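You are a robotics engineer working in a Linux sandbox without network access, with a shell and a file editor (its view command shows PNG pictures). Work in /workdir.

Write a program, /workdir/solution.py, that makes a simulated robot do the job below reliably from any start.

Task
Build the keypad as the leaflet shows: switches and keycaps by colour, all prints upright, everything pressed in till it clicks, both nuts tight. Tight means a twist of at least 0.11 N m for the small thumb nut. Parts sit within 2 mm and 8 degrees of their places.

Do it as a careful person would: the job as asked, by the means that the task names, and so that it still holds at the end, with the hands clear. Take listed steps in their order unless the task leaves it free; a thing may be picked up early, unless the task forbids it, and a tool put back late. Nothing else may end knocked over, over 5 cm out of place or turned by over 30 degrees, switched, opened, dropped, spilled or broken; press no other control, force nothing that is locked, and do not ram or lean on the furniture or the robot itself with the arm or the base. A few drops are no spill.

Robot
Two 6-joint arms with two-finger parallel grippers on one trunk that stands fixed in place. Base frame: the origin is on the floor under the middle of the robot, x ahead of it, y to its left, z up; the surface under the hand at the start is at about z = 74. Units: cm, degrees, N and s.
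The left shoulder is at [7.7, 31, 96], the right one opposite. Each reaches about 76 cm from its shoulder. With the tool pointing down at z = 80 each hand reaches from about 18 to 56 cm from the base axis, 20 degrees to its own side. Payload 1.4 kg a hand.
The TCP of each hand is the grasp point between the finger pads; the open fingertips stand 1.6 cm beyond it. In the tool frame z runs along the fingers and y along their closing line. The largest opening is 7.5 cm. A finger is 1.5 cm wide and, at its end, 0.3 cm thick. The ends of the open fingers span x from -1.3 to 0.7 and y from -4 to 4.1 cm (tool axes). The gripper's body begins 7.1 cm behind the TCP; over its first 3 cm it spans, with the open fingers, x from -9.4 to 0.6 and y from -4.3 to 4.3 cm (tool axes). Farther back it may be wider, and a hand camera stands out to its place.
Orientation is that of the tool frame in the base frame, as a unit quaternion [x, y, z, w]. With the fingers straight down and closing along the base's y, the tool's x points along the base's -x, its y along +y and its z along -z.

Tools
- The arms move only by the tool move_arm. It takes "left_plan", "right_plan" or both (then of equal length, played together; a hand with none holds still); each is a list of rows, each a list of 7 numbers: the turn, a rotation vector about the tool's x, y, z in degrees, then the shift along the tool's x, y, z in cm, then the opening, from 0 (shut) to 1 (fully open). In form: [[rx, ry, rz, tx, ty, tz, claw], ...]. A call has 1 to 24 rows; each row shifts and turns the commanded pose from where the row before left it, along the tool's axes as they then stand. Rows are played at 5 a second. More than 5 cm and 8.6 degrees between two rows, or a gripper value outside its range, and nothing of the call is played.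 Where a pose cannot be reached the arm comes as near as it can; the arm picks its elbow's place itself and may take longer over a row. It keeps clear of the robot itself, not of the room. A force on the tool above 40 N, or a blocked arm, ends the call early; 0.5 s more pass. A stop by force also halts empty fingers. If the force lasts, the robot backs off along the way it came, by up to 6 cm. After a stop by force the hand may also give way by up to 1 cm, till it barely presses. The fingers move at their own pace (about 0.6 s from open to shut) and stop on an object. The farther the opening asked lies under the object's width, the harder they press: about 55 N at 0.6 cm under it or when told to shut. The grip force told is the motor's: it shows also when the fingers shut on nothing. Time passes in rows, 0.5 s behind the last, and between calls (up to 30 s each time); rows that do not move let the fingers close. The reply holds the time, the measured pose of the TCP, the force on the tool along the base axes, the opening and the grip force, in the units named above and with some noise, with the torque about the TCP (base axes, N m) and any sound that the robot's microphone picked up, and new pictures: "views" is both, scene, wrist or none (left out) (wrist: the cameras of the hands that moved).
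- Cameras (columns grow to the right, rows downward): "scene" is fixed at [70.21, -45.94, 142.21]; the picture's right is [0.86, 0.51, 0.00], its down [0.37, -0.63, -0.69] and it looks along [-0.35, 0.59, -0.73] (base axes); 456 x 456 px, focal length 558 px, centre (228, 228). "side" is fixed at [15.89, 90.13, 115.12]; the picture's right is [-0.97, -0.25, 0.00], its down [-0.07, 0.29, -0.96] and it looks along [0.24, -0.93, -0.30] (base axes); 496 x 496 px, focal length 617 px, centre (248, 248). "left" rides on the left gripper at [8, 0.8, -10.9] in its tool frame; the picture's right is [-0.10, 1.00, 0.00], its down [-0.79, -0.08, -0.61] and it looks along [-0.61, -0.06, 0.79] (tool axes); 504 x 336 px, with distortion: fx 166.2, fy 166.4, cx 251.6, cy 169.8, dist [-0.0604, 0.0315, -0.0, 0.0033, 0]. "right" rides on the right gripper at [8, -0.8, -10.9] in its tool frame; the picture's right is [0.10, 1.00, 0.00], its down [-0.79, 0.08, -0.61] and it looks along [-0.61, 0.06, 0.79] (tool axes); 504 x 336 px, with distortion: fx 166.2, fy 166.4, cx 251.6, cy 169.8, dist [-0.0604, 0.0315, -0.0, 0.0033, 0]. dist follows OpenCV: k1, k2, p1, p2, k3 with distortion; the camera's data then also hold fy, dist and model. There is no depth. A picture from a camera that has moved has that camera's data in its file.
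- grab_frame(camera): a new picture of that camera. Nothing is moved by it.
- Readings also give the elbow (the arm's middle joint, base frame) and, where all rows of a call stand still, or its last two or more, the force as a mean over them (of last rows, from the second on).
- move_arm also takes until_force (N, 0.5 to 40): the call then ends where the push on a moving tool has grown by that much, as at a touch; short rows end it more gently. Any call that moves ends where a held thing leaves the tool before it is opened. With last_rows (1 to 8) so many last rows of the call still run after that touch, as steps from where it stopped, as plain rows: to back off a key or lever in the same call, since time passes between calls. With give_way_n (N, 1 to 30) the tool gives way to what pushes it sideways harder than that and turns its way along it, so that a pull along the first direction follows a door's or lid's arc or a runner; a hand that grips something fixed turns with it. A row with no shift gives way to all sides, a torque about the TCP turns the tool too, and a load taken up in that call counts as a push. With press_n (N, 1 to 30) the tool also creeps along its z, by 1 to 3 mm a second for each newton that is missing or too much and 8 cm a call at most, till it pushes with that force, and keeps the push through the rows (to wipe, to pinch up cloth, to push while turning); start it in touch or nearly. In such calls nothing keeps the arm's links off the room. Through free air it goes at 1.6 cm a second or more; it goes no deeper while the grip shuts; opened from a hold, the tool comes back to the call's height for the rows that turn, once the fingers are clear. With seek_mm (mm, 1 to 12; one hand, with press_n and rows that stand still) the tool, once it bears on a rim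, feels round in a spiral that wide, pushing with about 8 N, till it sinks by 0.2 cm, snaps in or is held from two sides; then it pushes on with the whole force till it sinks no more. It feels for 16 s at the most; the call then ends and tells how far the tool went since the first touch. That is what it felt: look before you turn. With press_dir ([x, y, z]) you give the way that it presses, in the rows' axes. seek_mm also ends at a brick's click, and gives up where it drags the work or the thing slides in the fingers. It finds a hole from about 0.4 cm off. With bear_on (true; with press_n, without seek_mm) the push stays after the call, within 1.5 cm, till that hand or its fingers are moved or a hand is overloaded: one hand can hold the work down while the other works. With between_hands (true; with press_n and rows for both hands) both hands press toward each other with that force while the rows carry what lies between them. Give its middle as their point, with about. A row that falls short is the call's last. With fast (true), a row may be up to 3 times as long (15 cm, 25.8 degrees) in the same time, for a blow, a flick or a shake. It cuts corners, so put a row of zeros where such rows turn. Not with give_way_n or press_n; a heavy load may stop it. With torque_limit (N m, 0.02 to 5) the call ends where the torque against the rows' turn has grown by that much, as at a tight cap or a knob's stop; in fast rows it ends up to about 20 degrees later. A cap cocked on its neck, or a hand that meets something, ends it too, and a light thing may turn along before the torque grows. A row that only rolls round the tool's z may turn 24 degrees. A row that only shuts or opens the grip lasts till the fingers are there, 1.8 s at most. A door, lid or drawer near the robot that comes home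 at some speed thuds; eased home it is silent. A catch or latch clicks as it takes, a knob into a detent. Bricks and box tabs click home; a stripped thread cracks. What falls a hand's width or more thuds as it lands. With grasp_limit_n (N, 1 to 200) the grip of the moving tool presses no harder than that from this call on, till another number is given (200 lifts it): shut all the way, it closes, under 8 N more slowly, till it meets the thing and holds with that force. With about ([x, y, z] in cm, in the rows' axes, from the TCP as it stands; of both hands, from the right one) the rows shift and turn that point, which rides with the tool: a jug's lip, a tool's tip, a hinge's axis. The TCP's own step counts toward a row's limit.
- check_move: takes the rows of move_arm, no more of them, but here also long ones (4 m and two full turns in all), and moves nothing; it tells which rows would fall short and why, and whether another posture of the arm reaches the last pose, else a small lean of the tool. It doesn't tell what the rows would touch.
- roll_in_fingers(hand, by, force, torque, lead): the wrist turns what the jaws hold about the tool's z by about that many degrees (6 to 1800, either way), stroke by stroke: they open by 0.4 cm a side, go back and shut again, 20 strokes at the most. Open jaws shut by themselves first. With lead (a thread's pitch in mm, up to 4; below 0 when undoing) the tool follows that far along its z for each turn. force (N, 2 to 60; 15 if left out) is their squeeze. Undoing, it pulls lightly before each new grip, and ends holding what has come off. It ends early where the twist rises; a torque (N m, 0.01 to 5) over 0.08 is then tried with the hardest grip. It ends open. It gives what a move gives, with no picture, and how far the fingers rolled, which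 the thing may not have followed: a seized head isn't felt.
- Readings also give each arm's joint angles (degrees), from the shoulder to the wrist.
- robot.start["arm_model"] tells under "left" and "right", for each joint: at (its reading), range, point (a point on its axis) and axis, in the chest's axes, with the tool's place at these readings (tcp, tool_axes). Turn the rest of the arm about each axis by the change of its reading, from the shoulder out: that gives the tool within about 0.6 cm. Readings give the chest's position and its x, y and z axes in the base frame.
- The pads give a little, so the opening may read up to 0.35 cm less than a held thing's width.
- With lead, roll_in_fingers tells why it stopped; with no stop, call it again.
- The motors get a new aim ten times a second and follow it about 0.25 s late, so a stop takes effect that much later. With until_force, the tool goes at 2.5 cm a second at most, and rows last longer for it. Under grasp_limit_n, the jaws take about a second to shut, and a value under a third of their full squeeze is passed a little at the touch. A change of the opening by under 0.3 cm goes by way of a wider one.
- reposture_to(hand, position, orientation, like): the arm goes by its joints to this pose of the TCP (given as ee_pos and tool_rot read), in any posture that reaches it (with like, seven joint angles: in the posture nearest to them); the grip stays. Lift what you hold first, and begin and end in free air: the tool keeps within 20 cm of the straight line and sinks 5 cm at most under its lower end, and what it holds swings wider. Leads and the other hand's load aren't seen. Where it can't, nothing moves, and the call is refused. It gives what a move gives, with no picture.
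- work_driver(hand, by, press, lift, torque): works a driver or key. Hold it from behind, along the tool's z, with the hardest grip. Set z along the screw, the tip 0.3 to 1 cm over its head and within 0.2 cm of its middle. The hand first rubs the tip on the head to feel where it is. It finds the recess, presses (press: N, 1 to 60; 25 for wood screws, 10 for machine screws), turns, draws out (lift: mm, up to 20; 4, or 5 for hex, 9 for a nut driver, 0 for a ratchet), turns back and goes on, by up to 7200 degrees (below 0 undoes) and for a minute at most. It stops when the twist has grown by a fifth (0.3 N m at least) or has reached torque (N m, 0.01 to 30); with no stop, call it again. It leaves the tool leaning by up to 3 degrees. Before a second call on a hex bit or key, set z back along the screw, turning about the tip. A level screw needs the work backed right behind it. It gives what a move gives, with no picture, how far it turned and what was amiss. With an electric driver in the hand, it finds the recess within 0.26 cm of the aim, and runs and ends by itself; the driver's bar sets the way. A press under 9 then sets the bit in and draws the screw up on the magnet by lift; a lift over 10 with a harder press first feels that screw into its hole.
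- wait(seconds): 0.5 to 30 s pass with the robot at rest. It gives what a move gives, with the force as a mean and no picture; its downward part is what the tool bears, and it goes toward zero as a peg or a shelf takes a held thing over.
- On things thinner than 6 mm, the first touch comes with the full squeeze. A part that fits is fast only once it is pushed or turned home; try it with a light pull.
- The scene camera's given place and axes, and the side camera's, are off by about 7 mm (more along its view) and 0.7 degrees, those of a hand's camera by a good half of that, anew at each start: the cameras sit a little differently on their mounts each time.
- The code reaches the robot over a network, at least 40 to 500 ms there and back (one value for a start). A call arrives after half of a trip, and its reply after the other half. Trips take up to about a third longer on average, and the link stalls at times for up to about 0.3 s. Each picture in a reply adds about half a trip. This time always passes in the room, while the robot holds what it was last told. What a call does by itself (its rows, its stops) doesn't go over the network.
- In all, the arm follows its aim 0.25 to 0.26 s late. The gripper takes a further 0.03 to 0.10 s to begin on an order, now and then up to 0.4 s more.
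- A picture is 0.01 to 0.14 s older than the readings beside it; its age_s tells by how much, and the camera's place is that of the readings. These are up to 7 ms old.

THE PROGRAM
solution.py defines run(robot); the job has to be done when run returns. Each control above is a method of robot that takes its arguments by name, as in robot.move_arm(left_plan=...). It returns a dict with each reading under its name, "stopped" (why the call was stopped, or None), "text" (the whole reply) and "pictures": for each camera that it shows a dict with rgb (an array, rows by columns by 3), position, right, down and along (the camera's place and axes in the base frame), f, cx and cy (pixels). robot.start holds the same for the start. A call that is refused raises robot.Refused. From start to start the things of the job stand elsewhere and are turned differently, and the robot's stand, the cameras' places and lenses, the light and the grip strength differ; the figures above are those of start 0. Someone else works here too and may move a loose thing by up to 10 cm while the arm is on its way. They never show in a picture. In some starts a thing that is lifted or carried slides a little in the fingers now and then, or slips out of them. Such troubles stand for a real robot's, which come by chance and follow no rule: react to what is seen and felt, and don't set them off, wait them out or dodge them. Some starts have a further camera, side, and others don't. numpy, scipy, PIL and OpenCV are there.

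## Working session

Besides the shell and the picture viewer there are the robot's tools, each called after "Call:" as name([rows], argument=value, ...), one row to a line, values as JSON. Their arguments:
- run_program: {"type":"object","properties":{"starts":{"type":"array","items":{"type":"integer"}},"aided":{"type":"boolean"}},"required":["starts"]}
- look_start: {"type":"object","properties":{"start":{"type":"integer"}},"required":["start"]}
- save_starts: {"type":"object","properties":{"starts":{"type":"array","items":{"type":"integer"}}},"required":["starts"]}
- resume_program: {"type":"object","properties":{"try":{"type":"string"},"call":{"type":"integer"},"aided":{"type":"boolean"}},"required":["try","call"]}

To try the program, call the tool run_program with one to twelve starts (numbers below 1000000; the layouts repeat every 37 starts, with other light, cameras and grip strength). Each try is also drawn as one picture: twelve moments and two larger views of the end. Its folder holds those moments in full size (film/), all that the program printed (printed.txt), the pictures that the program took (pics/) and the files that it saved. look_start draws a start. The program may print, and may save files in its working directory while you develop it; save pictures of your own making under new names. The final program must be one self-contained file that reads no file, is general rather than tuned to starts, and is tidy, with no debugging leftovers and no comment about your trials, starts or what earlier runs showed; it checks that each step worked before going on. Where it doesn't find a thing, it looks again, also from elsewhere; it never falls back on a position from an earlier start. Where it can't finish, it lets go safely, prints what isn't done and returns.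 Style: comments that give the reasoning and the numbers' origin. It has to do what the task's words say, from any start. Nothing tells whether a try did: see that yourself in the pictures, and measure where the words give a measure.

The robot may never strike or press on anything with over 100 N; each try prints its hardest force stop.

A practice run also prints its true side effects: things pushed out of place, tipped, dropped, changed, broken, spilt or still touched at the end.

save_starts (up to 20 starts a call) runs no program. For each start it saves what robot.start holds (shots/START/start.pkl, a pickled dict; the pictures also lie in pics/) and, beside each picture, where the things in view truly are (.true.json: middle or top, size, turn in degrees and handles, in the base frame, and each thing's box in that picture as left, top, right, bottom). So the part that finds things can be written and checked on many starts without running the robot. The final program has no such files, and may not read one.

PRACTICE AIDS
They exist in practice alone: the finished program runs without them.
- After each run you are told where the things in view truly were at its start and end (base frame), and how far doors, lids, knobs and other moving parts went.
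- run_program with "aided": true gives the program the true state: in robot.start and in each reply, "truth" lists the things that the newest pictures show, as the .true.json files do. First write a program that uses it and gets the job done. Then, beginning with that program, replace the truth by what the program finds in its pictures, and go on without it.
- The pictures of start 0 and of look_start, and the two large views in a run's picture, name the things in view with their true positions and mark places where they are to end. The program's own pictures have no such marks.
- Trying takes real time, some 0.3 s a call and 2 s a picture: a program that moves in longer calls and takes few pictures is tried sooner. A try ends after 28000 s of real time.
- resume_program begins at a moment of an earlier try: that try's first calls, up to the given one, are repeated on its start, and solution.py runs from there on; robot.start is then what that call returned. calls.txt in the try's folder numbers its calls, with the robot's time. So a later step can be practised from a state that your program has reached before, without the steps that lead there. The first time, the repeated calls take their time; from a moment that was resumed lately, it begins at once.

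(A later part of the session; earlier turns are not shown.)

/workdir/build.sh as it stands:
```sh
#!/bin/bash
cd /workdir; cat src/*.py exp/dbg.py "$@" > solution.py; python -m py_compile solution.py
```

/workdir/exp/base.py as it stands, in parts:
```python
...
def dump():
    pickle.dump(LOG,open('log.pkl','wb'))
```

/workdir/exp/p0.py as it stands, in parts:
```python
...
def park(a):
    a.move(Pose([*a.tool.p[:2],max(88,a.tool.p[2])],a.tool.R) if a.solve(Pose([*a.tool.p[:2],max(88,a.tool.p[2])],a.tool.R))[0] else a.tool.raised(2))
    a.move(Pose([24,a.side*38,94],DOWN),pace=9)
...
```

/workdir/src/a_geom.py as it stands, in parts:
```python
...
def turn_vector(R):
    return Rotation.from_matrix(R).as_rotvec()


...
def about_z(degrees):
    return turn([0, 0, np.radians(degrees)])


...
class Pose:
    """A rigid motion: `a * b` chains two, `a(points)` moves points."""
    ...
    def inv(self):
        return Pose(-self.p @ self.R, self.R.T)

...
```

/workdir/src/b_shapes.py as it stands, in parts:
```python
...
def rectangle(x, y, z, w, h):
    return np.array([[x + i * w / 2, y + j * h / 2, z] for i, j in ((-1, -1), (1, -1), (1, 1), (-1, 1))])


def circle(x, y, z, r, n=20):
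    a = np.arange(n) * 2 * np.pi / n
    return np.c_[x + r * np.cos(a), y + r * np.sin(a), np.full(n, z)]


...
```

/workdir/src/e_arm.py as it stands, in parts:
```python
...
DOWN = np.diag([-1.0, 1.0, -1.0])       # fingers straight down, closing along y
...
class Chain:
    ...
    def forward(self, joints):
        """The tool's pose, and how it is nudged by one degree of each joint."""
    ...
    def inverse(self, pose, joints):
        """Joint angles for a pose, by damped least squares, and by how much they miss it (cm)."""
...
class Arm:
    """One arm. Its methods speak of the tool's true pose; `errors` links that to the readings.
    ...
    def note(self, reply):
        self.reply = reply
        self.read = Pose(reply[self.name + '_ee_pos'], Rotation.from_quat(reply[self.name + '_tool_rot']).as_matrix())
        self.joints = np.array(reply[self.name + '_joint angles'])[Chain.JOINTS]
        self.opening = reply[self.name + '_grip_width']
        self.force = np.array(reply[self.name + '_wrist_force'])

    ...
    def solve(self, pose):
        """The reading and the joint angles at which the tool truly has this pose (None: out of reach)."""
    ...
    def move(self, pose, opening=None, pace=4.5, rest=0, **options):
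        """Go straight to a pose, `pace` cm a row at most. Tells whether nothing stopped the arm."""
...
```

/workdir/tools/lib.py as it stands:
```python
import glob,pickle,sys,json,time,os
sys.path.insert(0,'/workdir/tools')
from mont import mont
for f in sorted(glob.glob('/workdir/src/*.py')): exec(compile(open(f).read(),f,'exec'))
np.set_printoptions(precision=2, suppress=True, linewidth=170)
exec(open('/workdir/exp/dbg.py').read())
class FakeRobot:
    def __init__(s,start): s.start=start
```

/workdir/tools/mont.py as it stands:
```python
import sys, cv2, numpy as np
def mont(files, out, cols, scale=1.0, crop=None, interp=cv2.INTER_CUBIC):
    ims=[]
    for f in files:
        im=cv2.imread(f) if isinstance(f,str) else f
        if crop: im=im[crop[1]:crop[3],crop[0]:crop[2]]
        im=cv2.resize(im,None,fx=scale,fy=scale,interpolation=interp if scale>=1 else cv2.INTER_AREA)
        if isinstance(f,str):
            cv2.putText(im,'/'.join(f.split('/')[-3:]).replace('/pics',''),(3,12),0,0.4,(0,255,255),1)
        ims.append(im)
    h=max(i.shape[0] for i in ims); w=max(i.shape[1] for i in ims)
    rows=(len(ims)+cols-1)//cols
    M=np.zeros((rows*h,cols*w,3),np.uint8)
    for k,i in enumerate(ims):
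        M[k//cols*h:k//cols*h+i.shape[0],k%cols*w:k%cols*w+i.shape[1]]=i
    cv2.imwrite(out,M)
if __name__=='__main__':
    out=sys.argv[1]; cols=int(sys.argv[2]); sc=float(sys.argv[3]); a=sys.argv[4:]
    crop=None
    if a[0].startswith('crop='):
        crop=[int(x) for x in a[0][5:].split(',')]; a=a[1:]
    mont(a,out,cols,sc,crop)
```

```bash
cd /workdir/runs/009_start15; cut -c1-520 log.txt; python /workdir/tools/mont.py /workdir/v/a.png 4 0.6 crop=400,100,1100,700 dbg_001* dbg_002* dbg_003* dbg_*down* dbg_*roll* dbg_*placed* ; tail -3 calls.txt
```

```text
pick nut [48.00 -16.80 74.00 yaw 30.0 tilt 0.0] -> [47.92 -16.70 74.00 yaw 30.0 tilt 0.0] 0.97 33
  settle  3 [ 0.    0.11 -0.1 ] [-0.01 -0.    0.1 ]
  grip 1.46 54.20 F [-1.2  0.4 -0.1]
  in hand nut share 0.75 15 [ 0.02 -0.99  0.  ] [-0.25 -0.    0.06] sd [0.19 0.08 0.26]
  in hand nut share 0.74 14 [-0.22 -0.55 -0.01] [-0.05 -0.02  0.06] sd [0.31 0.14 0.4 ]
  align nut [40.97 -2.22 74.08 yaw -90.1 tilt 0.4] 0.68 274 sd [0.08 0.01 0.01 0.02] miss [-1.15  1.51 -0.27] [ 0.07 -0.52 -0.3 ]
  settle  5 [0.2  0.01 0.03] [ 0.02 -0.01  0.09]
  in hand nut share 0.79 15 [ 0.23 -0.51  0.01] [-0.04  0.    0.02] sd [0.22 0.1  0.31]
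  align nut [40.87 -2.14 74.12 yaw -89.9 tilt 0.7] 0.67 265 sd [0.08 0.01 0.02 0.02] miss [0.03 0.91 0.21] [-0.07  0.05  0.17]
  settle  5 [ 0.08 -0.6  -0.06] [ 0.06  0.02 -0.05]
  in hand nut share 0.74 14 [-0.03 -1.06 -0.  ] [-0.01 -0.01  0.03] sd [0.25 0.12 0.34]
  align nut [40.87 -2.21 74.12 yaw -90.0 tilt 1.0] 0.67 256 sd [0.08 0.01 0.02 0.02] miss [-0.5   0.6  -0.21] [ 0.06 -0.03 -0.01]
  settle  4 [ 0.01  0.04 -0.  ] [-0.03 -0.01 -0.01]
  in hand nut share 0.74 14 [ 0.02 -0.82  0.  ] [-0.05  0.01  0.04] sd [0.18 0.1  0.27]
  align nut [40.86 -2.25 74.10 yaw -90.2 tilt 1.2] 0.68 262 sd [0.07 0.01 0.02 0.02] miss [-0.36  0.94 -0.15] [-0.09 -0.08  0.02]
  aligned n 35 t 138.80 stop None F [-0.1 -1.   0.7] w 1.46 rel (array([0.09, 0.03, 1.43]), 0.2, 1.0) []
  down n 36 t 140.00 stop None F [-0.8  0.7 -0.5] w 1.46 rel (array([0.07, 0.03, 1.38]), 0.2, 0.9) []
  down n 37 t 140.90 stop None F [-1.9  0.6  0.8] w 1.46 rel (array([-0.1 ,  0.  ,  1.08]), 0.2, 0.0) []
  down n 38 t 141.70 stop None F [-1.7 -0.9  0.6] w 1.46 rel (array([-0.13,  0.03,  0.93]), 0.2, 0.1) []
  down n 39 t 142.60 stop None F [-0.3 -0.3  0.2] w 1.46 rel (array([-0.15,  0.04,  0.77]), -0.1, 0.4) []
  down n 40 t 143.50 stop None F [-1.2 -1.5  1.2] w 1.46 rel (array([-0.01,  0.03,  0.65]), -0.1, 0.2) []
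  down n 41 t 144.30 stop None F [-0.6 -0.9  2.6] w 1.46 rel (array([0.04, 0.  , 0.64]), 0.1, 0.2) []
  down n 42 t 145.20 stop None F [ 0.6 -0.2  2.4] w 1.46 rel (array([0.06, 0.07, 0.61]), 0.1, 0.1) []
  down n 43 t 146.10 stop None F [1.7 1.  4. ] w 1.46 rel (array([0.08, 0.04, 0.59]), 0.1, 0.0) []
  press n 44 t 148.40 stop None F [-0.3 -0.6  2.2] w 1.46 rel (array([0.14, 0.02, 0.16]), 0.0, 0.4) []
  TRUTH [('keypad base', [41.0, -2.2, 75.7], -90.0, 0, [74.0, 77.3]), ('small thumb nut', [56.5, 7.9, 74.5], -74.0, 0, [74.0, 75.1]), ('small thumb nut', [39.5, -9.6, 77.4], 113.0, 0, [76.9, 78.0])]
CHECKPOINT 46
  roll_in_fingers {'by': 720, 'lead': 0.7, 'torque': 0.14} n 47 t 226.40 stop the grip shut on nothing [40.39 -8.57 78.89 yaw -67.0 tilt 178.4] q [ 36.6  44.5  88.   50.9  87.9 -75.6] w 4.17 F [1.9 0.2 1.6] [0.04, -0.1, 0.01] ['fingers rolled: 460.0', 'strokes: 4']
  TRUTH [('keypad base', [41.0, -2.2, 75.7], -90.0, 0, [74.0, 77.3]), ('small thumb nut', [56.5, 7.9, 74.5], -74.0, 0, [74.0, 75.1]), ('small thumb nut', [39.5, -9.6, 77.3], -2.0, 0, [76.8, 77.9])]
  roll_in_fingers {'by': 720, 'lead': 0.7, 'torque': 0.14} n 50 t 229.00 stop the jaws are shut, and hold nothing [40.37 -8.58 78.93 yaw -67.3 tilt 179.2] q [ 36.7  43.7  89.3  49.5  88.1 -75.3] w 4.11 F [1.7 1.4 1.9] [0.07, -0.18, 0.01] ['fingers rolled: 0.0', 'strokes: 0']
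  TRUTH [('keypad base', [41.0, -2.2, 75.7], -90.0, 0, [74.0, 77.3]), ('small thumb nut', [56.5, 7.9, 74.5], -74.0, 0, [74.0, 75.1]), ('small thumb nut', [39.4, -9.6, 77.3], -2.0, 0, [76.8, 77.9])]
  roll_in_fingers {'by': 720, 'lead': 0.7, 'torque': 0.14} n 53 t 231.70 stop the jaws are shut, and hold nothing [40.33 -8.58 78.97 yaw -67.3 tilt 179.3] q [ 36.8  42.7  91.   47.8  88.2 -75.3] w 4.08 F [1.9 1.9 1.5] [0.04, -0.15, 0.02] ['fingers rolled: 0.0', 'strokes: 0']
  TRUTH [('keypad base', [41.0, -2.2, 75.7], -90.0, 0, [74.0, 77.3]), ('small thumb nut', [56.5, 7.9, 74.5], -74.0, 0, [74.0, 75.1]), ('small thumb nut', [39.4, -9.6, 77.3], -2.0, 0, [76.8, 77.9])]
  roll_in_fingers {'by': 720, 'lead': 0.7, 'torque': 0.14} n 56 t 234.40 stop the jaws are shut, and hold nothing [40.31 -8.58 79.00 yaw -67.3 tilt 179.0] q [ 36.9  42.3  91.7  47.   88.4 -75.2] w 4.06 F [0.2 0.1 1. ] [0.12, -0.16, 0.07] ['fingers rolled: 0.0', 'strokes: 0']
  TRUTH [('keypad base', [41.0, -2.2, 75.7], -90.0, 0, [74.0, 77.3]), ('small thumb nut', [56.5, 7.9, 74.5], -74.0, 0, [74.0, 75.1]), ('small thumb nut', [39.4, -9.6, 77.3], -2.0, 0, [76.8, 77.9])]
  roll_in_fingers {'by': 720, 'lead': 0.7, 'torque': 0.14} n 59 t 237.20 stop the jaws are shut, and hold nothing [40.30 -8.58 79.03 yaw -67.3 tilt 178.5] q [ 36.9  41.8  92.5  46.1  88.4 -75.1] w 4.05 F [1.6 0.2 1.1] [0.03, -0.1, 0.03] ['fingers rolled: 0.0', 'strokes: 0']
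  TRUTH [('keypad base', [41.0, -2.2, 75.7], -90.0, 0, [74.0, 77.3]), ('small thumb nut', [56.5, 7.9, 74.5], -74.0, 0, [74.0, 75.1]), ('small thumb nut', [39.4, -9.6, 77.3], -3.0, 0, [76.8, 77.9])]
CHECKPOINT 65
183 239.4 s grab_frame
184 240.7 s move_arm
185 242.9 s move_arm
```

View /workdir/v/a.png

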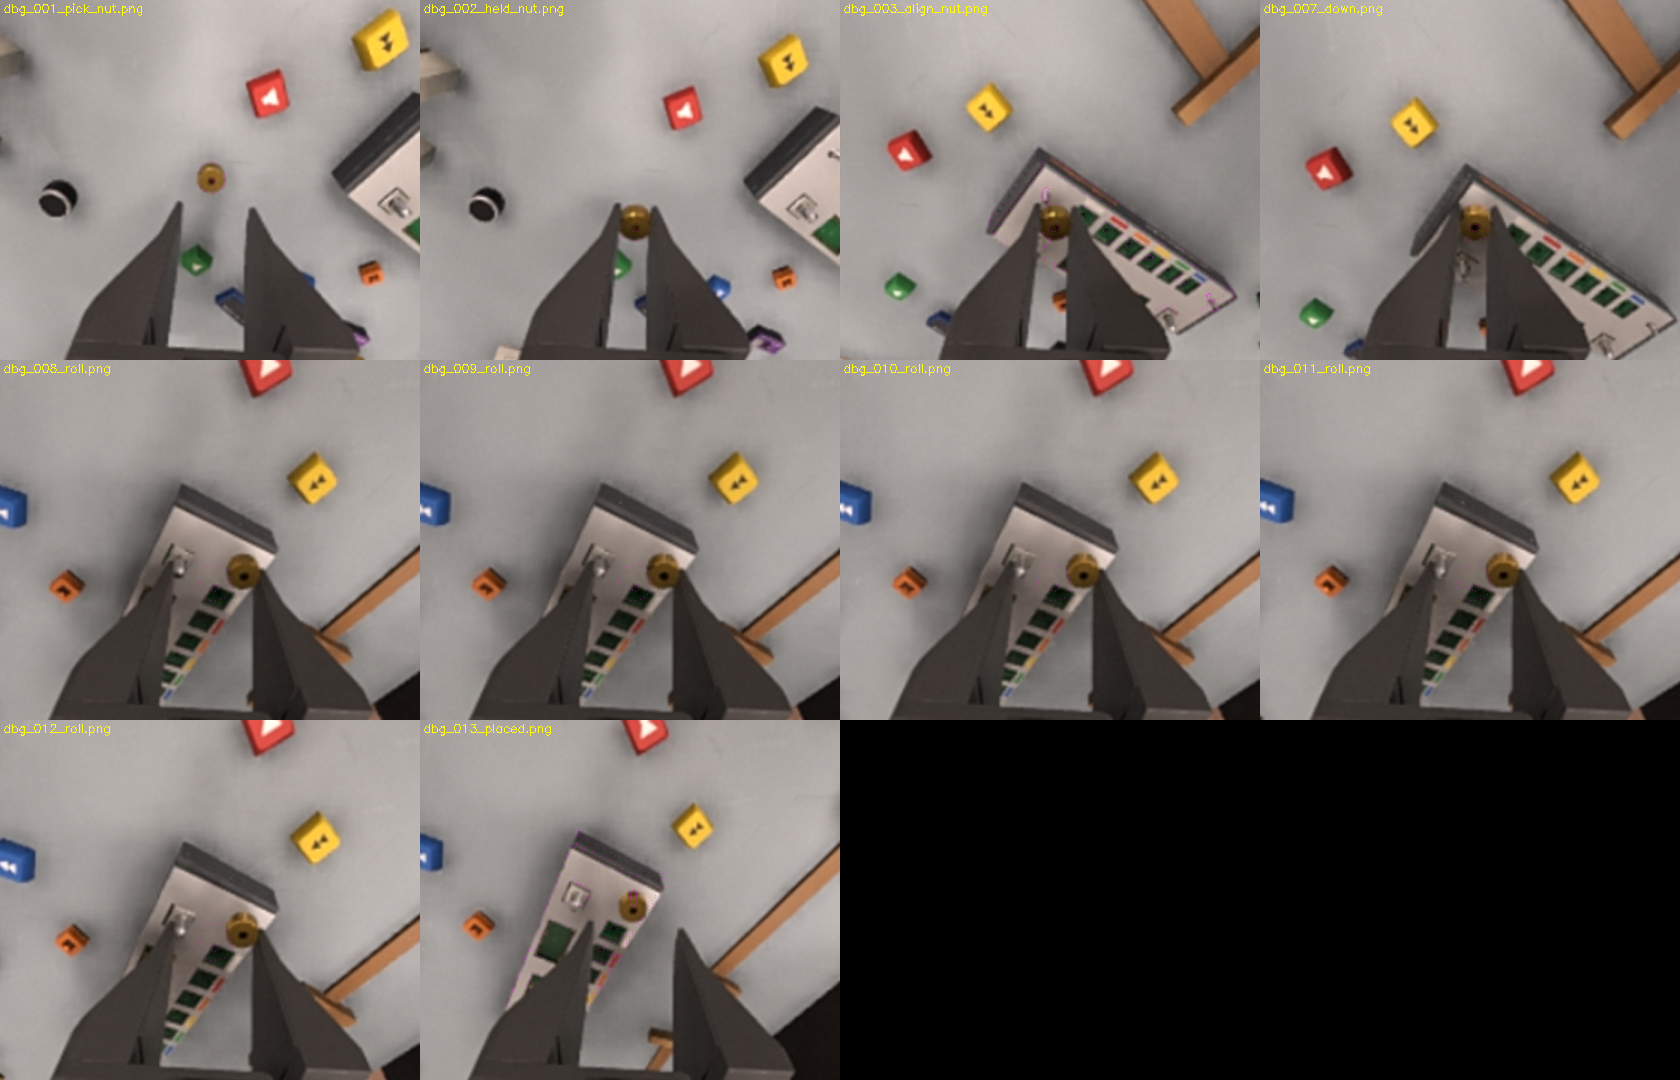

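```bash
cd /workdir; python - <<'E'
import pickle,numpy as np
np.set_printoptions(precision=2, suppress=True, linewidth=170, floatmode='fixed',sign=' ')
for n,q0,q1,qa,k,F,w in pickle.load(open('runs/009_start15/lag.pkl','rb'))[:40]: print(k,'moved',q1-q0,'lag',qa-q1,F)
E
```

```text
4 moved [ 37.88  58.93 -59.98   0.66   0.01   7.55] lag [ 0.06  2.40 -3.13  1.08  0.64 -0.16] [-2.30 -1.30 -1.50]
2 moved [ 0.22  3.28  2.03 -5.78 -0.09 -0.10] lag [-0.16  1.69 -0.74 -0.18  0.73 -0.06] [-0.50 -1.30  0.90]
2 moved [ 0.18  2.04  2.01 -4.05  0.11  0.04] lag [-0.21  1.63 -0.89 -0.01  0.62  0.04] [-0.40 -0.30  0.00]
2 moved [-0.19  2.02  0.29 -1.24  0.52  0.05] lag [-0.22  1.81 -2.01  0.58  0.72  0.04] [-1.10 -0.90  2.20]
1 moved [ 0.10  0.73 -1.71  0.74  0.01 -0.01] lag [-0.33  1.28 -1.22  0.21  0.80  0.04] [-1.80 -1.20  0.70]
1 moved [-0.05 -0.11  0.31 -0.53  0.24  0.40] lag [-0.40  0.83 -0.67  0.33  0.65 -0.36] [ 0.50  1.10  2.00]
1 moved [-0.08 -0.37  0.70 -0.57 -0.09 -0.30] lag [-0.38  0.78 -0.85  1.02  0.61 -0.48] [ 1.70  1.70  1.90]
1 moved [ 0.04 -0.06  0.05  0.36 -0.02 -0.19] lag [-0.40  0.78 -1.07  1.34  0.58 -0.40] [ 1.60 -0.10 -0.80]
2 moved [-0.01  0.07 -0.13  0.98 -0.05 -0.06] lag [-0.38  0.71 -0.94  0.36  0.64 -0.34] [-1.20  0.40 -0.10]
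2 moved [-0.05 -1.20 -1.48  4.29  0.02  0.04] lag [-0.33 -0.84 -1.21  0.56  0.61 -0.38] [ 0.70 -0.50 -1.00]
2 moved [ 0.06 -2.29 -3.25  5.09  0.02  0.07] lag [-0.40 -0.64 -0.90  0.52  0.59 -0.45] [-0.90 -1.00 -0.10]
3 moved [ 12.85 -13.97  21.54  -8.21  -0.29  12.63] lag [-0.50 -0.16 -1.29  1.22  0.19 -0.36] [ 1.20  1.20 -0.70]
5 moved [ 0.11  1.67  2.79 -5.76  0.02  0.02] lag [-0.60  1.23 -0.92  0.73  0.17 -0.37] [-0.30 -0.10  0.00]
1 moved [-0.39  1.77 -1.50  2.06  0.18 -0.08] lag [-0.77  1.33 -1.69  0.97  0.25 -0.56] [-1.40 -0.90 -0.70]
1 moved [-0.26  0.25 -0.90  0.26 -0.10 -0.36] lag [-0.69  1.15 -1.56  1.02  0.39 -0.39] [-2.50 -0.40  0.60]
1 moved [ 0.02 -0.06  0.03  0.03 -0.00  0.02] lag [-0.64  1.00 -1.42  1.01  0.52 -0.24] [-2.00  0.10 -0.40]
1 moved [-0.09 -0.01  0.02 -0.00  0.01 -0.09] lag [-0.51  0.87 -1.30  1.00  0.65 -0.01] [-2.20  0.60  0.70]
1 moved [ 0.19  0.01 -0.05  0.04  0.44  0.68] lag [-0.57  0.72 -1.13  0.96  0.34 -0.45] [ 0.60  0.50 -1.30]
1 moved [ 0.04  0.03  0.09 -0.04 -0.13 -0.33] lag [-0.65  0.57 -1.09  0.99  0.18 -0.58] [ 0.80  0.30  0.00]
1 moved [-0.17  0.00 -0.70  1.56 -0.35 -0.08] lag [-0.55  1.20 -1.75  0.95  0.08 -0.82] [-0.30 -0.10  0.40]
1 moved [ 0.11  0.65 -1.25  0.35 -0.04 -0.22] lag [-0.56  1.17 -1.21  0.63  0.00 -0.81] [-1.50 -0.60  0.60]
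1 moved [ 0.02 -0.09  0.60 -0.62  0.03  0.02] lag [-0.60  1.21 -1.22  0.89 -0.11 -0.84] [ 0.90  0.10  0.10]
1 moved [ 0.05  0.00  0.25 -0.03 -0.06 -0.10] lag [-0.69  1.25 -1.48  1.17 -0.16 -0.78] [ 0.60  0.70 -0.90]
1 moved [-0.07 -0.04  0.07 -0.03  0.00  0.04] lag [-0.71  1.33 -1.82  1.49 -0.22 -0.74] [ 0.00 -0.10 -0.70]
1 moved [-0.08  0.46 -1.05  1.22 -0.29 -0.10] lag [-0.64  0.94 -1.10  0.60  0.01 -0.61] [-1.10 -1.60  1.20]
1 moved [ 0.03  0.59 -1.09  1.00  0.10  0.02] lag [-0.72  1.29 -1.53  0.93  0.03 -0.45] [-0.70 -1.20  0.00]
1 moved [-0.12  0.52 -0.74  0.44 -0.05 -0.02] lag [-0.67  1.11 -1.21  0.84  0.10 -0.29] [-1.10 -1.50  0.00]
1 moved [-0.04 -0.12  0.18 -0.04  0.10  0.22] lag [-0.60  1.03 -1.06  0.78  0.07 -0.35] [ 0.20 -0.70  0.50]
1 moved [ 0.09 -0.04  0.04 -0.00 -0.00 -0.05] lag [-0.60  1.00 -0.97  0.75  0.04 -0.35] [-0.10 -1.00  0.70]
1 moved [-0.02  0.13 -0.09  0.07 -0.03 -0.02] lag [-0.63  1.45 -1.33  1.04 -0.00 -0.32] [-0.80  0.70 -0.50]
1 moved [-0.08  0.88 -0.66  0.70 -0.12 -0.10] lag [-0.60  1.11 -1.06  0.64  0.06 -0.19] [-1.90  0.60  0.80]
1 moved [ 0.03  0.18  0.04 -0.11 -0.03  0.02] lag [-0.63  1.21 -1.13  0.50  0.08 -0.14] [-1.70 -0.90  0.60]
1 moved [-0.04  0.36 -0.22  0.08 -0.07  0.17] lag [-0.61  1.10 -0.93  0.12  0.15 -0.25] [-0.30 -0.30  0.20]
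1 moved [ 0.00  0.32 -0.32 -0.11  0.03  0.00] lag [-0.61  0.94 -0.48 -0.24  0.17 -0.27] [-1.20 -1.50  1.20]
1 moved [ 0.04  0.03 -0.07 -0.05  0.14 -0.06] lag [-0.65  0.97 -0.08 -0.71  0.05 -0.24] [-0.60 -0.90  2.60]
1 moved [ 0.04  0.03  0.02 -0.07 -0.11  0.03] lag [-0.71  0.99  0.28 -1.14  0.12 -0.27] [ 0.60 -0.20  2.40]
1 moved [-0.03 -0.06  0.13 -0.18  0.03 -0.03] lag [-0.73  1.11  0.52 -1.45  0.10 -0.26] [ 1.70  1.00  4.00]
2 moved [-0.09 -5.22 -7.57 12.65  0.08 -0.09] lag [ 0.09  0.37  0.25 -0.40 -0.08  0.09] [-1.10 -1.10 -0.90]
8 moved [-57.88 -39.04  36.38   0.91  -0.71  55.31] lag [ 0.58  0.11 -0.26  0.67  0.76  1.00] [ 0.20  0.30 -1.30]
```

```bash
cd /workdir; cat > exp/p3.py <<'E'
def run(robot):
    arms={n:Arm(robot,n) for n in('left','right')}; OUT=[]; rng=np.random.default_rng(1)
    park(arms['left']); a=arms['right']; park(a)
    def play(qs):
        P=[a.aim]+[a.chain.forward(q)[0] for q in qs]
        rows=[[*np.degrees(turn_vector(d.R)),*d.p,1.0] for d in(x.inv()*y for x,y in zip(P,P[1:]))]
        a.note(robot.move_arm(right_plan=[[float(v) for v in r] for r in rows],views='none')); a.aim=P[-1]
        return a.chain.inverse(a.read,a.joints)[0]
    for pi,p in enumerate(([34,3,86],[45,0,86])):
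        T=Pose(p,about_z(90)@DOWN); a.move(T); q0=a.solve(T)[1]; q=play([q0]); OUT.append((pi,'first',q0,q,a.reply['time_s']))
        for k in range(3): a.note(robot.wait(seconds=2)); OUT.append((pi,'wait',q0,a.chain.inverse(a.read,a.joints)[0],a.reply['time_s']))
        sg=np.array([1,1,-1,1,1,1])
        for s in [*np.arange(1,9),*np.arange(7,-9,-1),*np.arange(-7,1)]:
            c=q0+0.2*s*sg; OUT.append((pi,'stair',c,play([c]),a.reply['time_s']))
        for name,amps in(('d1',[1.4,-1.2,1.0,-0.85,0.7,-0.6,0.5,-0.4,0.3,-0.2,0]),('d2',np.repeat([1.4,-1.15,0.95,-0.8,0.65,-0.5,0.4,-0.3,0.2,0],2)),('d0',[0])):
            for k in range(8):
                c=q0+rng.normal(0,0.5,6); OUT.append((pi,name,c,play([c+x*sg*np.array([0.7,1,1,0.8,0.6,0.8]) for x in amps]),a.reply['time_s']))
    pickle.dump(OUT,open('out.pkl','wb'))
E
./build.sh exp/p0.py exp/p3.py
```

```text
(no output)
```

Call:
run_program(starts=[15,0,8])

```text
start 15: the program crashed; ended at 111 s after 65 calls; force stops 0; side effects: none; picture: runs/010_start15/film.png
truly, at the start (base frame, cm): keypad base middle [41.0, -2.2, 75.7], turned -90.0 degrees; keypad circuit board middle [27.7, 7.4, 76.2], turned -81.0 degrees; switch plate middle [29.3, -12.7, 75.4], turned -96.0 degrees; small thumb nut middle [56.5, 7.9, 74.5], turned -74.0 degrees; black knob middle [23.9, 18.9, 74.7], turned -78.0 degrees; small thumb nut middle [48.0, -16.8, 74.5], turned 115.0 degrees; black knob middle [54.5, -23.8, 74.7], turned -69.0 degrees; blue display module middle [56.1, -8.4, 74.6], turned 72.0 degrees; purple controller module middle [53.5, 2.7, 74.8], turned -84.0 degrees; blue key switch middle [52.5, 15.1, 74.8], turned -92.0 degrees; blue keycap middle [51.5, -5.8, 74.5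], turned -174.0 degrees; green key switch middle [37.5, 11.6, 74.8], turned -26.0 degrees; green keycap middle [54.1, -13.8, 74.5], turned -106.0 degrees; yellow key switch middle [51.5, 19.4, 74.8], turned -38.0 degrees; yellow keycap middle [38.0, -14.3, 74.5], turned 73.0 degrees; orange key switch middle [47.5, -2.3, 74.8], turned -116.0 degrees
truly, at the end (base frame, cm): keypad base middle [41.0, -2.2, 75.7], turned -90.0 degrees; keypad circuit board middle [27.7, 7.4, 76.2], turned -81.0 degrees; switch plate middle [29.3, -12.7, 75.4], turned -96.0 degrees; small thumb nut middle [56.5, 7.9, 74.5], turned -74.0 degrees; black knob middle [23.9, 18.9, 74.7], turned -78.0 degrees; small thumb nut middle [48.0, -16.8, 74.5], turned 115.0 degrees; black knob middle [54.5, -23.8, 74.7], turned -69.0 degrees; blue display module middle [56.1, -8.4, 74.6], turned 72.0 degrees; purple controller module middle [53.5, 2.7, 74.8], turned -84.0 degrees; blue key switch middle [52.5, 15.1, 74.8], turned -92.0 degrees; blue keycap middle [51.5, -5.8, 74.5], turned -174.0 degrees; green key switch middle [37.5, 11.6, 74.8], turned -26.0 degrees; green keycap middle [54.1, -13.8, 74.5], turned -106.0 degrees; yellow key switch middle [51.5, 19.4, 74.8], turned -38.0 degrees; yellow keycap middle [38.0, -14.3, 74.5], turned 73.0 degrees; orange key switch middle [47.5, -2.3, 74.8], turned -116.0 degrees
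Traceback (most recent call last):
  File "solution.py", line 718, in run
    T=Pose(p,about_z(90)@DOWN); a.move(T); q0=a.solve(T)[1]; q=play([q0]); OUT.append((pi,'first',q0,q,a.reply['time_s']))
                                ~~~~~~^^^
  File "solution.py", line 488, in move
    raise Trouble(f'the {self.name} hand cannot reach {pose.p.round(1)}')
<run_path>.Trouble: the right hand cannot reach [45.  0. 86.]

start 0: the program crashed; ended at 127 s after 65 calls; force stops 0; side effects: none; picture: runs/010_start0/film.png
truly, at the start (base frame, cm): keypad base middle [35.6, 3.5, 75.7], turned -77.0 degrees; keypad circuit board middle [23.5, 17.3, 76.2], turned 78.0 degrees; switch plate middle [23.2, -5.3, 75.4], turned -102.0 degrees; small thumb nut middle [50.5, 12.2, 74.5], turned -76.0 degrees; black knob middle [50.2, 3.3, 74.7], turned -159.0 degrees; small thumb nut middle [47.2, -12.4, 74.5], turned -85.0 degrees; black knob middle [53.5, -3.5, 74.7], turned 149.0 degrees; blue display module middle [51.1, -17.5, 74.6], turned -109.0 degrees; purple controller module middle [44.6, -3.9, 74.8], turned 80.0 degrees; blue key switch middle [33.4, 24.7, 74.8], turned -91.0 degrees; blue keycap middle [48.8, -4.4, 74.5], turned -114.0 degrees; green key switch middle [39.0, 21.1, 74.8], turned 74.0 degrees; green keycap middle [40.4, -9.4, 74.5], turned -111.0 degrees; yellow key switch middle [53.9, 17.5, 74.8], turned -115.0 degrees; yellow keycap middle [32.1, -14.7, 74.5], turned -105.0 degrees; orange key switch middle [43.0, 11.8, 74.8], turned -71.0 degrees
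truly, at the end (base frame, cm): keypad base middle [35.6, 3.5, 75.7], turned -77.0 degrees; keypad circuit board middle [23.5, 17.3, 76.2], turned 78.0 degrees; switch plate middle [23.2, -5.3, 75.4], turned -102.0 degrees; small thumb nut middle [50.5, 12.2, 74.5], turned -76.0 degrees; black knob middle [50.2, 3.3, 74.7], turned -159.0 degrees; small thumb nut middle [47.2, -12.4, 74.5], turned -85.0 degrees; black knob middle [53.5, -3.5, 74.7], turned 149.0 degrees; blue display module middle [51.1, -17.5, 74.6], turned -109.0 degrees; purple controller module middle [44.6, -3.9, 74.8], turned 80.0 degrees; blue key switch middle [33.4, 24.7, 74.8], turned -91.0 degrees; blue keycap middle [48.8, -4.4, 74.5], turned -114.0 degrees; green key switch middle [39.0, 21.1, 74.8], turned 74.0 degrees; green keycap middle [40.4, -9.4, 74.5], turned -111.0 degrees; yellow key switch middle [53.9, 17.5, 74.8], turned -115.0 degrees; yellow keycap middle [32.1, -14.7, 74.5], turned -105.0 degrees; orange key switch middle [43.0, 11.8, 74.8], turned -71.0 degrees
Traceback (most recent call last):
  File "solution.py", line 718, in run
    T=Pose(p,about_z(90)@DOWN); a.move(T); q0=a.solve(T)[1]; q=play([q0]); OUT.append((pi,'first',q0,q,a.reply['time_s']))
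                                ~~~~~~^^^
  File "solution.py", line 488, in move
    raise Trouble(f'the {self.name} hand cannot reach {pose.p.round(1)}')
<run_path>.Trouble: the right hand cannot reach [45.  0. 86.]

start 8: the program crashed; ended at 104 s after 65 calls; force stops 0; side effects: none; picture: runs/010_start8/film.png
truly, at the start (base frame, cm): keypad base middle [42.0, 6.9, 75.7], turned -85.0 degrees; keypad circuit board middle [29.0, 18.3, 76.2], turned -90.0 degrees; switch plate middle [28.3, -7.0, 75.4], turned -86.0 degrees; small thumb nut middle [56.5, 24.2, 74.5], turned 45.0 degrees; black knob middle [23.0, 16.6, 74.7], turned 112.0 degrees; small thumb nut middle [58.2, -17.0, 74.5], turned 173.0 degrees; black knob middle [52.9, 11.1, 74.7], turned 81.0 degrees; blue display module middle [30.6, 6.1, 74.6], turned 69.0 degrees; purple controller module middle [53.7, 2.8, 74.8], turned -1.0 degrees; blue key switch middle [52.4, 26.1, 74.8], turned -102.0 degrees; blue keycap middle [50.2, -2.1, 74.5], turned 27.0 degrees; green key switch middle [34.8, 15.2, 74.8], turned -172.0 degrees; green keycap middle [48.8, 4.7, 74.5], turned -84.0 degrees; yellow key switch middle [48.2, 23.5, 74.8], turned -68.0 degrees; yellow keycap middle [35.3, 3.1, 74.5], turned -105.0 degrees; orange key switch middle [36.6, 19.3, 74.8], turned -139.0 degrees
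truly, at the end (base frame, cm): keypad base middle [42.0, 6.9, 75.7], turned -85.0 degrees; keypad circuit board middle [29.0, 18.3, 76.2], turned -90.0 degrees; switch plate middle [28.3, -7.0, 75.4], turned -86.0 degrees; small thumb nut middle [56.5, 24.2, 74.5], turned 45.0 degrees; black knob middle [23.0, 16.6, 74.7], turned 112.0 degrees; small thumb nut middle [58.2, -17.0, 74.5], turned 173.0 degrees; black knob middle [52.9, 11.1, 74.7], turned 81.0 degrees; blue display module middle [30.6, 6.1, 74.6], turned 69.0 degrees; purple controller module middle [53.7, 2.8, 74.8], turned -1.0 degrees; blue key switch middle [52.4, 26.1, 74.8], turned -102.0 degrees; blue keycap middle [50.2, -2.1, 74.5], turned 27.0 degrees; green key switch middle [34.8, 15.2, 74.8], turned -172.0 degrees; green keycap middle [48.8, 4.7, 74.5], turned -84.0 degrees; yellow key switch middle [48.2, 23.5, 74.8], turned -68.0 degrees; yellow keycap middle [35.3, 3.1, 74.5], turned -105.0 degrees; orange key switch middle [36.6, 19.3, 74.8], turned -139.0 degrees
Traceback (most recent call last):
  File "solution.py", line 718, in run
    T=Pose(p,about_z(90)@DOWN); a.move(T); q0=a.solve(T)[1]; q=play([q0]); OUT.append((pi,'first',q0,q,a.reply['time_s']))
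                                ~~~~~~^^^
  File "solution.py", line 488, in move
    raise Trouble(f'the {self.name} hand cannot reach {pose.p.round(1)}')
<run_path>.Trouble: the right hand cannot reach [45.  0. 86.]
```

```bash
cd /workdir; sed -i 's/\[\[34,3,86\],\[45,0,86\]\]/XX/; s/(\[34,3,86\],\[45,0,86\])/([34,3,82],[44,-1,82])/' exp/p3.py; ./build.sh exp/p0.py exp/p3.py; grep -c "44,-1,82" solution.py
```

```text
1
```

Call:
run_program(starts=[15,8], aided=true)

```text
start 15: the program ran to its end; ended at 217 s after 126 calls; force stops 0; side effects: none; picture: runs/011_start15/film.png
truly, at the start (base frame, cm): keypad base middle [41.0, -2.2, 75.7], turned -90.0 degrees; keypad circuit board middle [27.7, 7.4, 76.2], turned -81.0 degrees; switch plate middle [29.3, -12.7, 75.4], turned -96.0 degrees; small thumb nut middle [56.5, 7.9, 74.5], turned -74.0 degrees; black knob middle [23.9, 18.9, 74.7], turned -78.0 degrees; small thumb nut middle [48.0, -16.8, 74.5], turned 115.0 degrees; black knob middle [54.5, -23.8, 74.7], turned -69.0 degrees; blue display module middle [56.1, -8.4, 74.6], turned 72.0 degrees; purple controller module middle [53.5, 2.7, 74.8], turned -84.0 degrees; blue key switch middle [52.5, 15.1, 74.8], turned -92.0 degrees; blue keycap middle [51.5, -5.8, 74.5], turned -174.0 degrees; green key switch middle [37.5, 11.6, 74.8], turned -26.0 degrees; green keycap middle [54.1, -13.8, 74.5], turned -106.0 degrees; yellow key switch middle [51.5, 19.4, 74.8], turned -38.0 degrees; yellow keycap middle [38.0, -14.3, 74.5], turned 73.0 degrees; orange key switch middle [47.5, -2.3, 74.8], turned -116.0 degrees
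truly, at the end (base frame, cm): keypad base middle [41.0, -2.2, 75.7], turned -90.0 degrees; keypad circuit board middle [27.7, 7.4, 76.2], turned -81.0 degrees; switch plate middle [29.3, -12.7, 75.4], turned -96.0 degrees; small thumb nut middle [56.5, 7.9, 74.5], turned -74.0 degrees; black knob middle [23.9, 18.9, 74.7], turned -78.0 degrees; small thumb nut middle [48.0, -16.8, 74.5], turned 115.0 degrees; black knob middle [54.5, -23.8, 74.7], turned -69.0 degrees; blue display module middle [56.1, -8.4, 74.6], turned 72.0 degrees; purple controller module middle [53.5, 2.7, 74.8], turned -84.0 degrees; blue key switch middle [52.5, 15.1, 74.8], turned -92.0 degrees; blue keycap middle [51.5, -5.8, 74.5], turned -174.0 degrees; green key switch middle [37.5, 11.6, 74.8], turned -26.0 degrees; green keycap middle [54.1, -13.8, 74.5], turned -106.0 degrees; yellow key switch middle [51.5, 19.4, 74.8], turned -38.0 degrees; yellow keycap middle [38.0, -14.3, 74.5], turned 73.0 degrees; orange key switch middle [47.5, -2.3, 74.8], turned -116.0 degrees

start 8: the program ran to its end; ended at 203 s after 126 calls; force stops 0; side effects: none; picture: runs/011_start8/film.png
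truly, at the start (base frame, cm): keypad base middle [42.0, 6.9, 75.7], turned -85.0 degrees; keypad circuit board middle [29.0, 18.3, 76.2], turned -90.0 degrees; switch plate middle [28.3, -7.0, 75.4], turned -86.0 degrees; small thumb nut middle [56.5, 24.2, 74.5], turned 45.0 degrees; black knob middle [23.0, 16.6, 74.7], turned 112.0 degrees; small thumb nut middle [58.2, -17.0, 74.5], turned 173.0 degrees; black knob middle [52.9, 11.1, 74.7], turned 81.0 degrees; blue display module middle [30.6, 6.1, 74.6], turned 69.0 degrees; purple controller module middle [53.7, 2.8, 74.8], turned -1.0 degrees; blue key switch middle [52.4, 26.1, 74.8], turned -102.0 degrees; blue keycap middle [50.2, -2.1, 74.5], turned 27.0 degrees; green key switch middle [34.8, 15.2, 74.8], turned -172.0 degrees; green keycap middle [48.8, 4.7, 74.5], turned -84.0 degrees; yellow key switch middle [48.2, 23.5, 74.8], turned -68.0 degrees; yellow keycap middle [35.3, 3.1, 74.5], turned -105.0 degrees; orange key switch middle [36.6, 19.3, 74.8], turned -139.0 degrees
truly, at the end (base frame, cm): keypad base middle [42.0, 6.9, 75.7], turned -85.0 degrees; keypad circuit board middle [29.0, 18.3, 76.2], turned -90.0 degrees; switch plate middle [28.3, -7.0, 75.4], turned -86.0 degrees; small thumb nut middle [56.5, 24.2, 74.5], turned 45.0 degrees; black knob middle [23.0, 16.6, 74.7], turned 112.0 degrees; small thumb nut middle [58.2, -17.0, 74.5], turned 173.0 degrees; black knob middle [52.9, 11.1, 74.7], turned 81.0 degrees; blue display module middle [30.6, 6.1, 74.6], turned 69.0 degrees; purple controller module middle [53.7, 2.8, 74.8], turned -1.0 degrees; blue key switch middle [52.4, 26.1, 74.8], turned -102.0 degrees; blue keycap middle [50.2, -2.1, 74.5], turned 27.0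 degrees; green key switch middle [34.8, 15.2, 74.8], turned -172.0 degrees; green keycap middle [48.8, 4.7, 74.5], turned -84.0 degrees; yellow key switch middle [48.2, 23.5, 74.8], turned -68.0 degrees; yellow keycap middle [35.3, 3.1, 74.5], turned -105.0 degrees; orange key switch middle [36.6, 19.3, 74.8], turned -139.0 degrees
```

```bash
cd /workdir; cat > tools/lagplot.py <<'E'
exec(open('/workdir/tools/lib.py').read())
im=np.full((4*210,6*210,3),255,np.uint8)
for ri,(run,pi) in enumerate([(r,p) for r in('011_start15','011_start8') for p in(0,1)]):
    O=[o for o in pickle.load(open(f'runs/{run}/out.pkl','rb')) if o[0]==pi]; q0=O[0][2]
    st=pickle.load(open('shots/15/start.pkl','rb')); a=Arm(FakeRobot(st),'right'); J=a.chain.forward(q0)[1]
    print(run,pi,q0,'wait',[(o[3]-o[2]).round(2).tolist() for o in O[:4:3]])
    S=np.array([(o[2]-q0,o[3]-q0) for o in O if o[1]=='stair'])
    for j in range(6):
        o=np.array([j*210+105,ri*210+105]); cv2.line(im,tuple(o+[-100,100]),tuple(o+[100,-100]),(200,200,200)); cv2.rectangle(im,tuple(o-50),tuple(o+50),(220,220,220))
        pts=(o+S[:,:,j]*[50,-50]).astype(np.int32); cv2.polylines(im,[pts],False,(255,0,0))
        for p in pts: cv2.circle(im,tuple(p),1,(0,0,255),-1)
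    for name in('d1','d2','d0'):
        E=np.array([o[3]-o[2] for o in O if o[1]==name]); print('  ',name,'mean',E.mean(0),'sd',E.std(0),'tcp mean',(E@J.T).mean(0)[3:],'sd',(E@J.T).std(0)[3:])
cv2.imwrite('v/a.png',im)
E
python tools/lagplot.py
```

```text
011_start15 0 [ 53.18  50.67  68.54  60.79  90.   -36.83] wait [[-0.4, -0.63, 0.18, 0.19, -0.19, 0.09], [-0.35, -0.45, -0.03, 0.24, -0.08, 0.13]]
   d1 mean [-0.05  0.18 -0.03  0.05  0.06 -0.06] sd [0.06 0.17 0.32 0.29 0.09 0.11] tcp mean [ 0.02 -0.07 -0.11] sd [0.05 0.07 0.18]
   d2 mean [-0.04  0.04  0.07  0.05  0.07 -0.1 ] sd [0.1  0.22 0.36 0.26 0.07 0.1 ] tcp mean [ 0.01 -0.08 -0.05] sd [0.09 0.11 0.15]
   d0 mean [-0.2   0.26  0.09 -0.04  0.03 -0.28] sd [0.25 0.35 0.38 0.31 0.21 0.23] tcp mean [ 0.08 -0.18 -0.22] sd [0.13 0.22 0.32]
011_start15 1 [ 41.32  62.73  45.76  71.51  90.   -48.69] wait [[-0.17, -1.11, 1.79, -1.14, 0.08, -0.01], [-0.17, -1.19, 1.91, -1.3, 0.08, -0.01]]
   d1 mean [-0.14  0.29 -0.36  0.13  0.01 -0.09] sd [0.04 0.18 0.54 0.39 0.04 0.14] tcp mean [ 0.11 -0.07 -0.09] sd [0.08 0.08 0.19]
   d2 mean [-0.07  0.21 -0.12  0.15  0.01 -0.16] sd [0.05 0.14 0.47 0.32 0.07 0.1 ] tcp mean [ 0.   -0.09 -0.11] sd [0.06 0.05 0.16]
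   d0 mean [-0.18  0.22 -0.07  0.09 -0.02 -0.17] sd [0.19 0.3  0.28 0.28 0.31 0.09] tcp mean [ 0.05 -0.15 -0.15] sd [0.13 0.18 0.26]
011_start8 0 [ 53.17  50.61  68.62  60.77  90.   -36.83] wait [[0.18, -0.76, 0.34, -0.04, -0.05, 0.5], [0.19, -0.68, 0.21, 0.0, -0.05, 0.51]]
   d1 mean [0.   0.16 0.09 0.   0.02 0.06] sd [0.04 0.2  0.25 0.17 0.06 0.11] tcp mean [-0.06 -0.07 -0.15] sd [0.04 0.07 0.1 ]
   d2 mean [-0.05  0.06  0.08  0.02 -0.04 -0.12] sd [0.05 0.13 0.16 0.2  0.09 0.12] tcp mean [-0.01 -0.07 -0.08] sd [0.04 0.07 0.1 ]
   d0 mean [ 0.07  0.1   0.39 -0.15  0.01 -0.06] sd [0.21 0.33 0.34 0.18 0.3  0.23] tcp mean [-0.14 -0.1  -0.22] sd [0.12 0.2  0.32]
011_start8 1 [ 41.31  62.65  45.88  71.47  90.   -48.69] wait [[0.1, -0.62, -0.18, 0.12, 0.07, 0.42], [0.09, -0.54, -0.33, 0.17, 0.07, 0.41]]
   d1 mean [-0.07  0.26 -0.2   0.07 -0.11 -0.06] sd [0.06 0.11 0.42 0.23 0.08 0.06] tcp mean [ 0.02 -0.02 -0.14] sd [0.09 0.09 0.19]
   d2 mean [-0.03  0.1   0.22  0.01 -0.14 -0.11] sd [0.05 0.17 0.51 0.38 0.1  0.14] tcp mean [-0.1  -0.08 -0.17] sd [0.07 0.03 0.16]
   d0 mean [-0.16  0.17  0.29 -0.16 -0.09 -0.19] sd [0.22 0.31 0.35 0.2  0.23 0.1 ] tcp mean [-0.   -0.15 -0.26] sd [0.1  0.18 0.16]
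```

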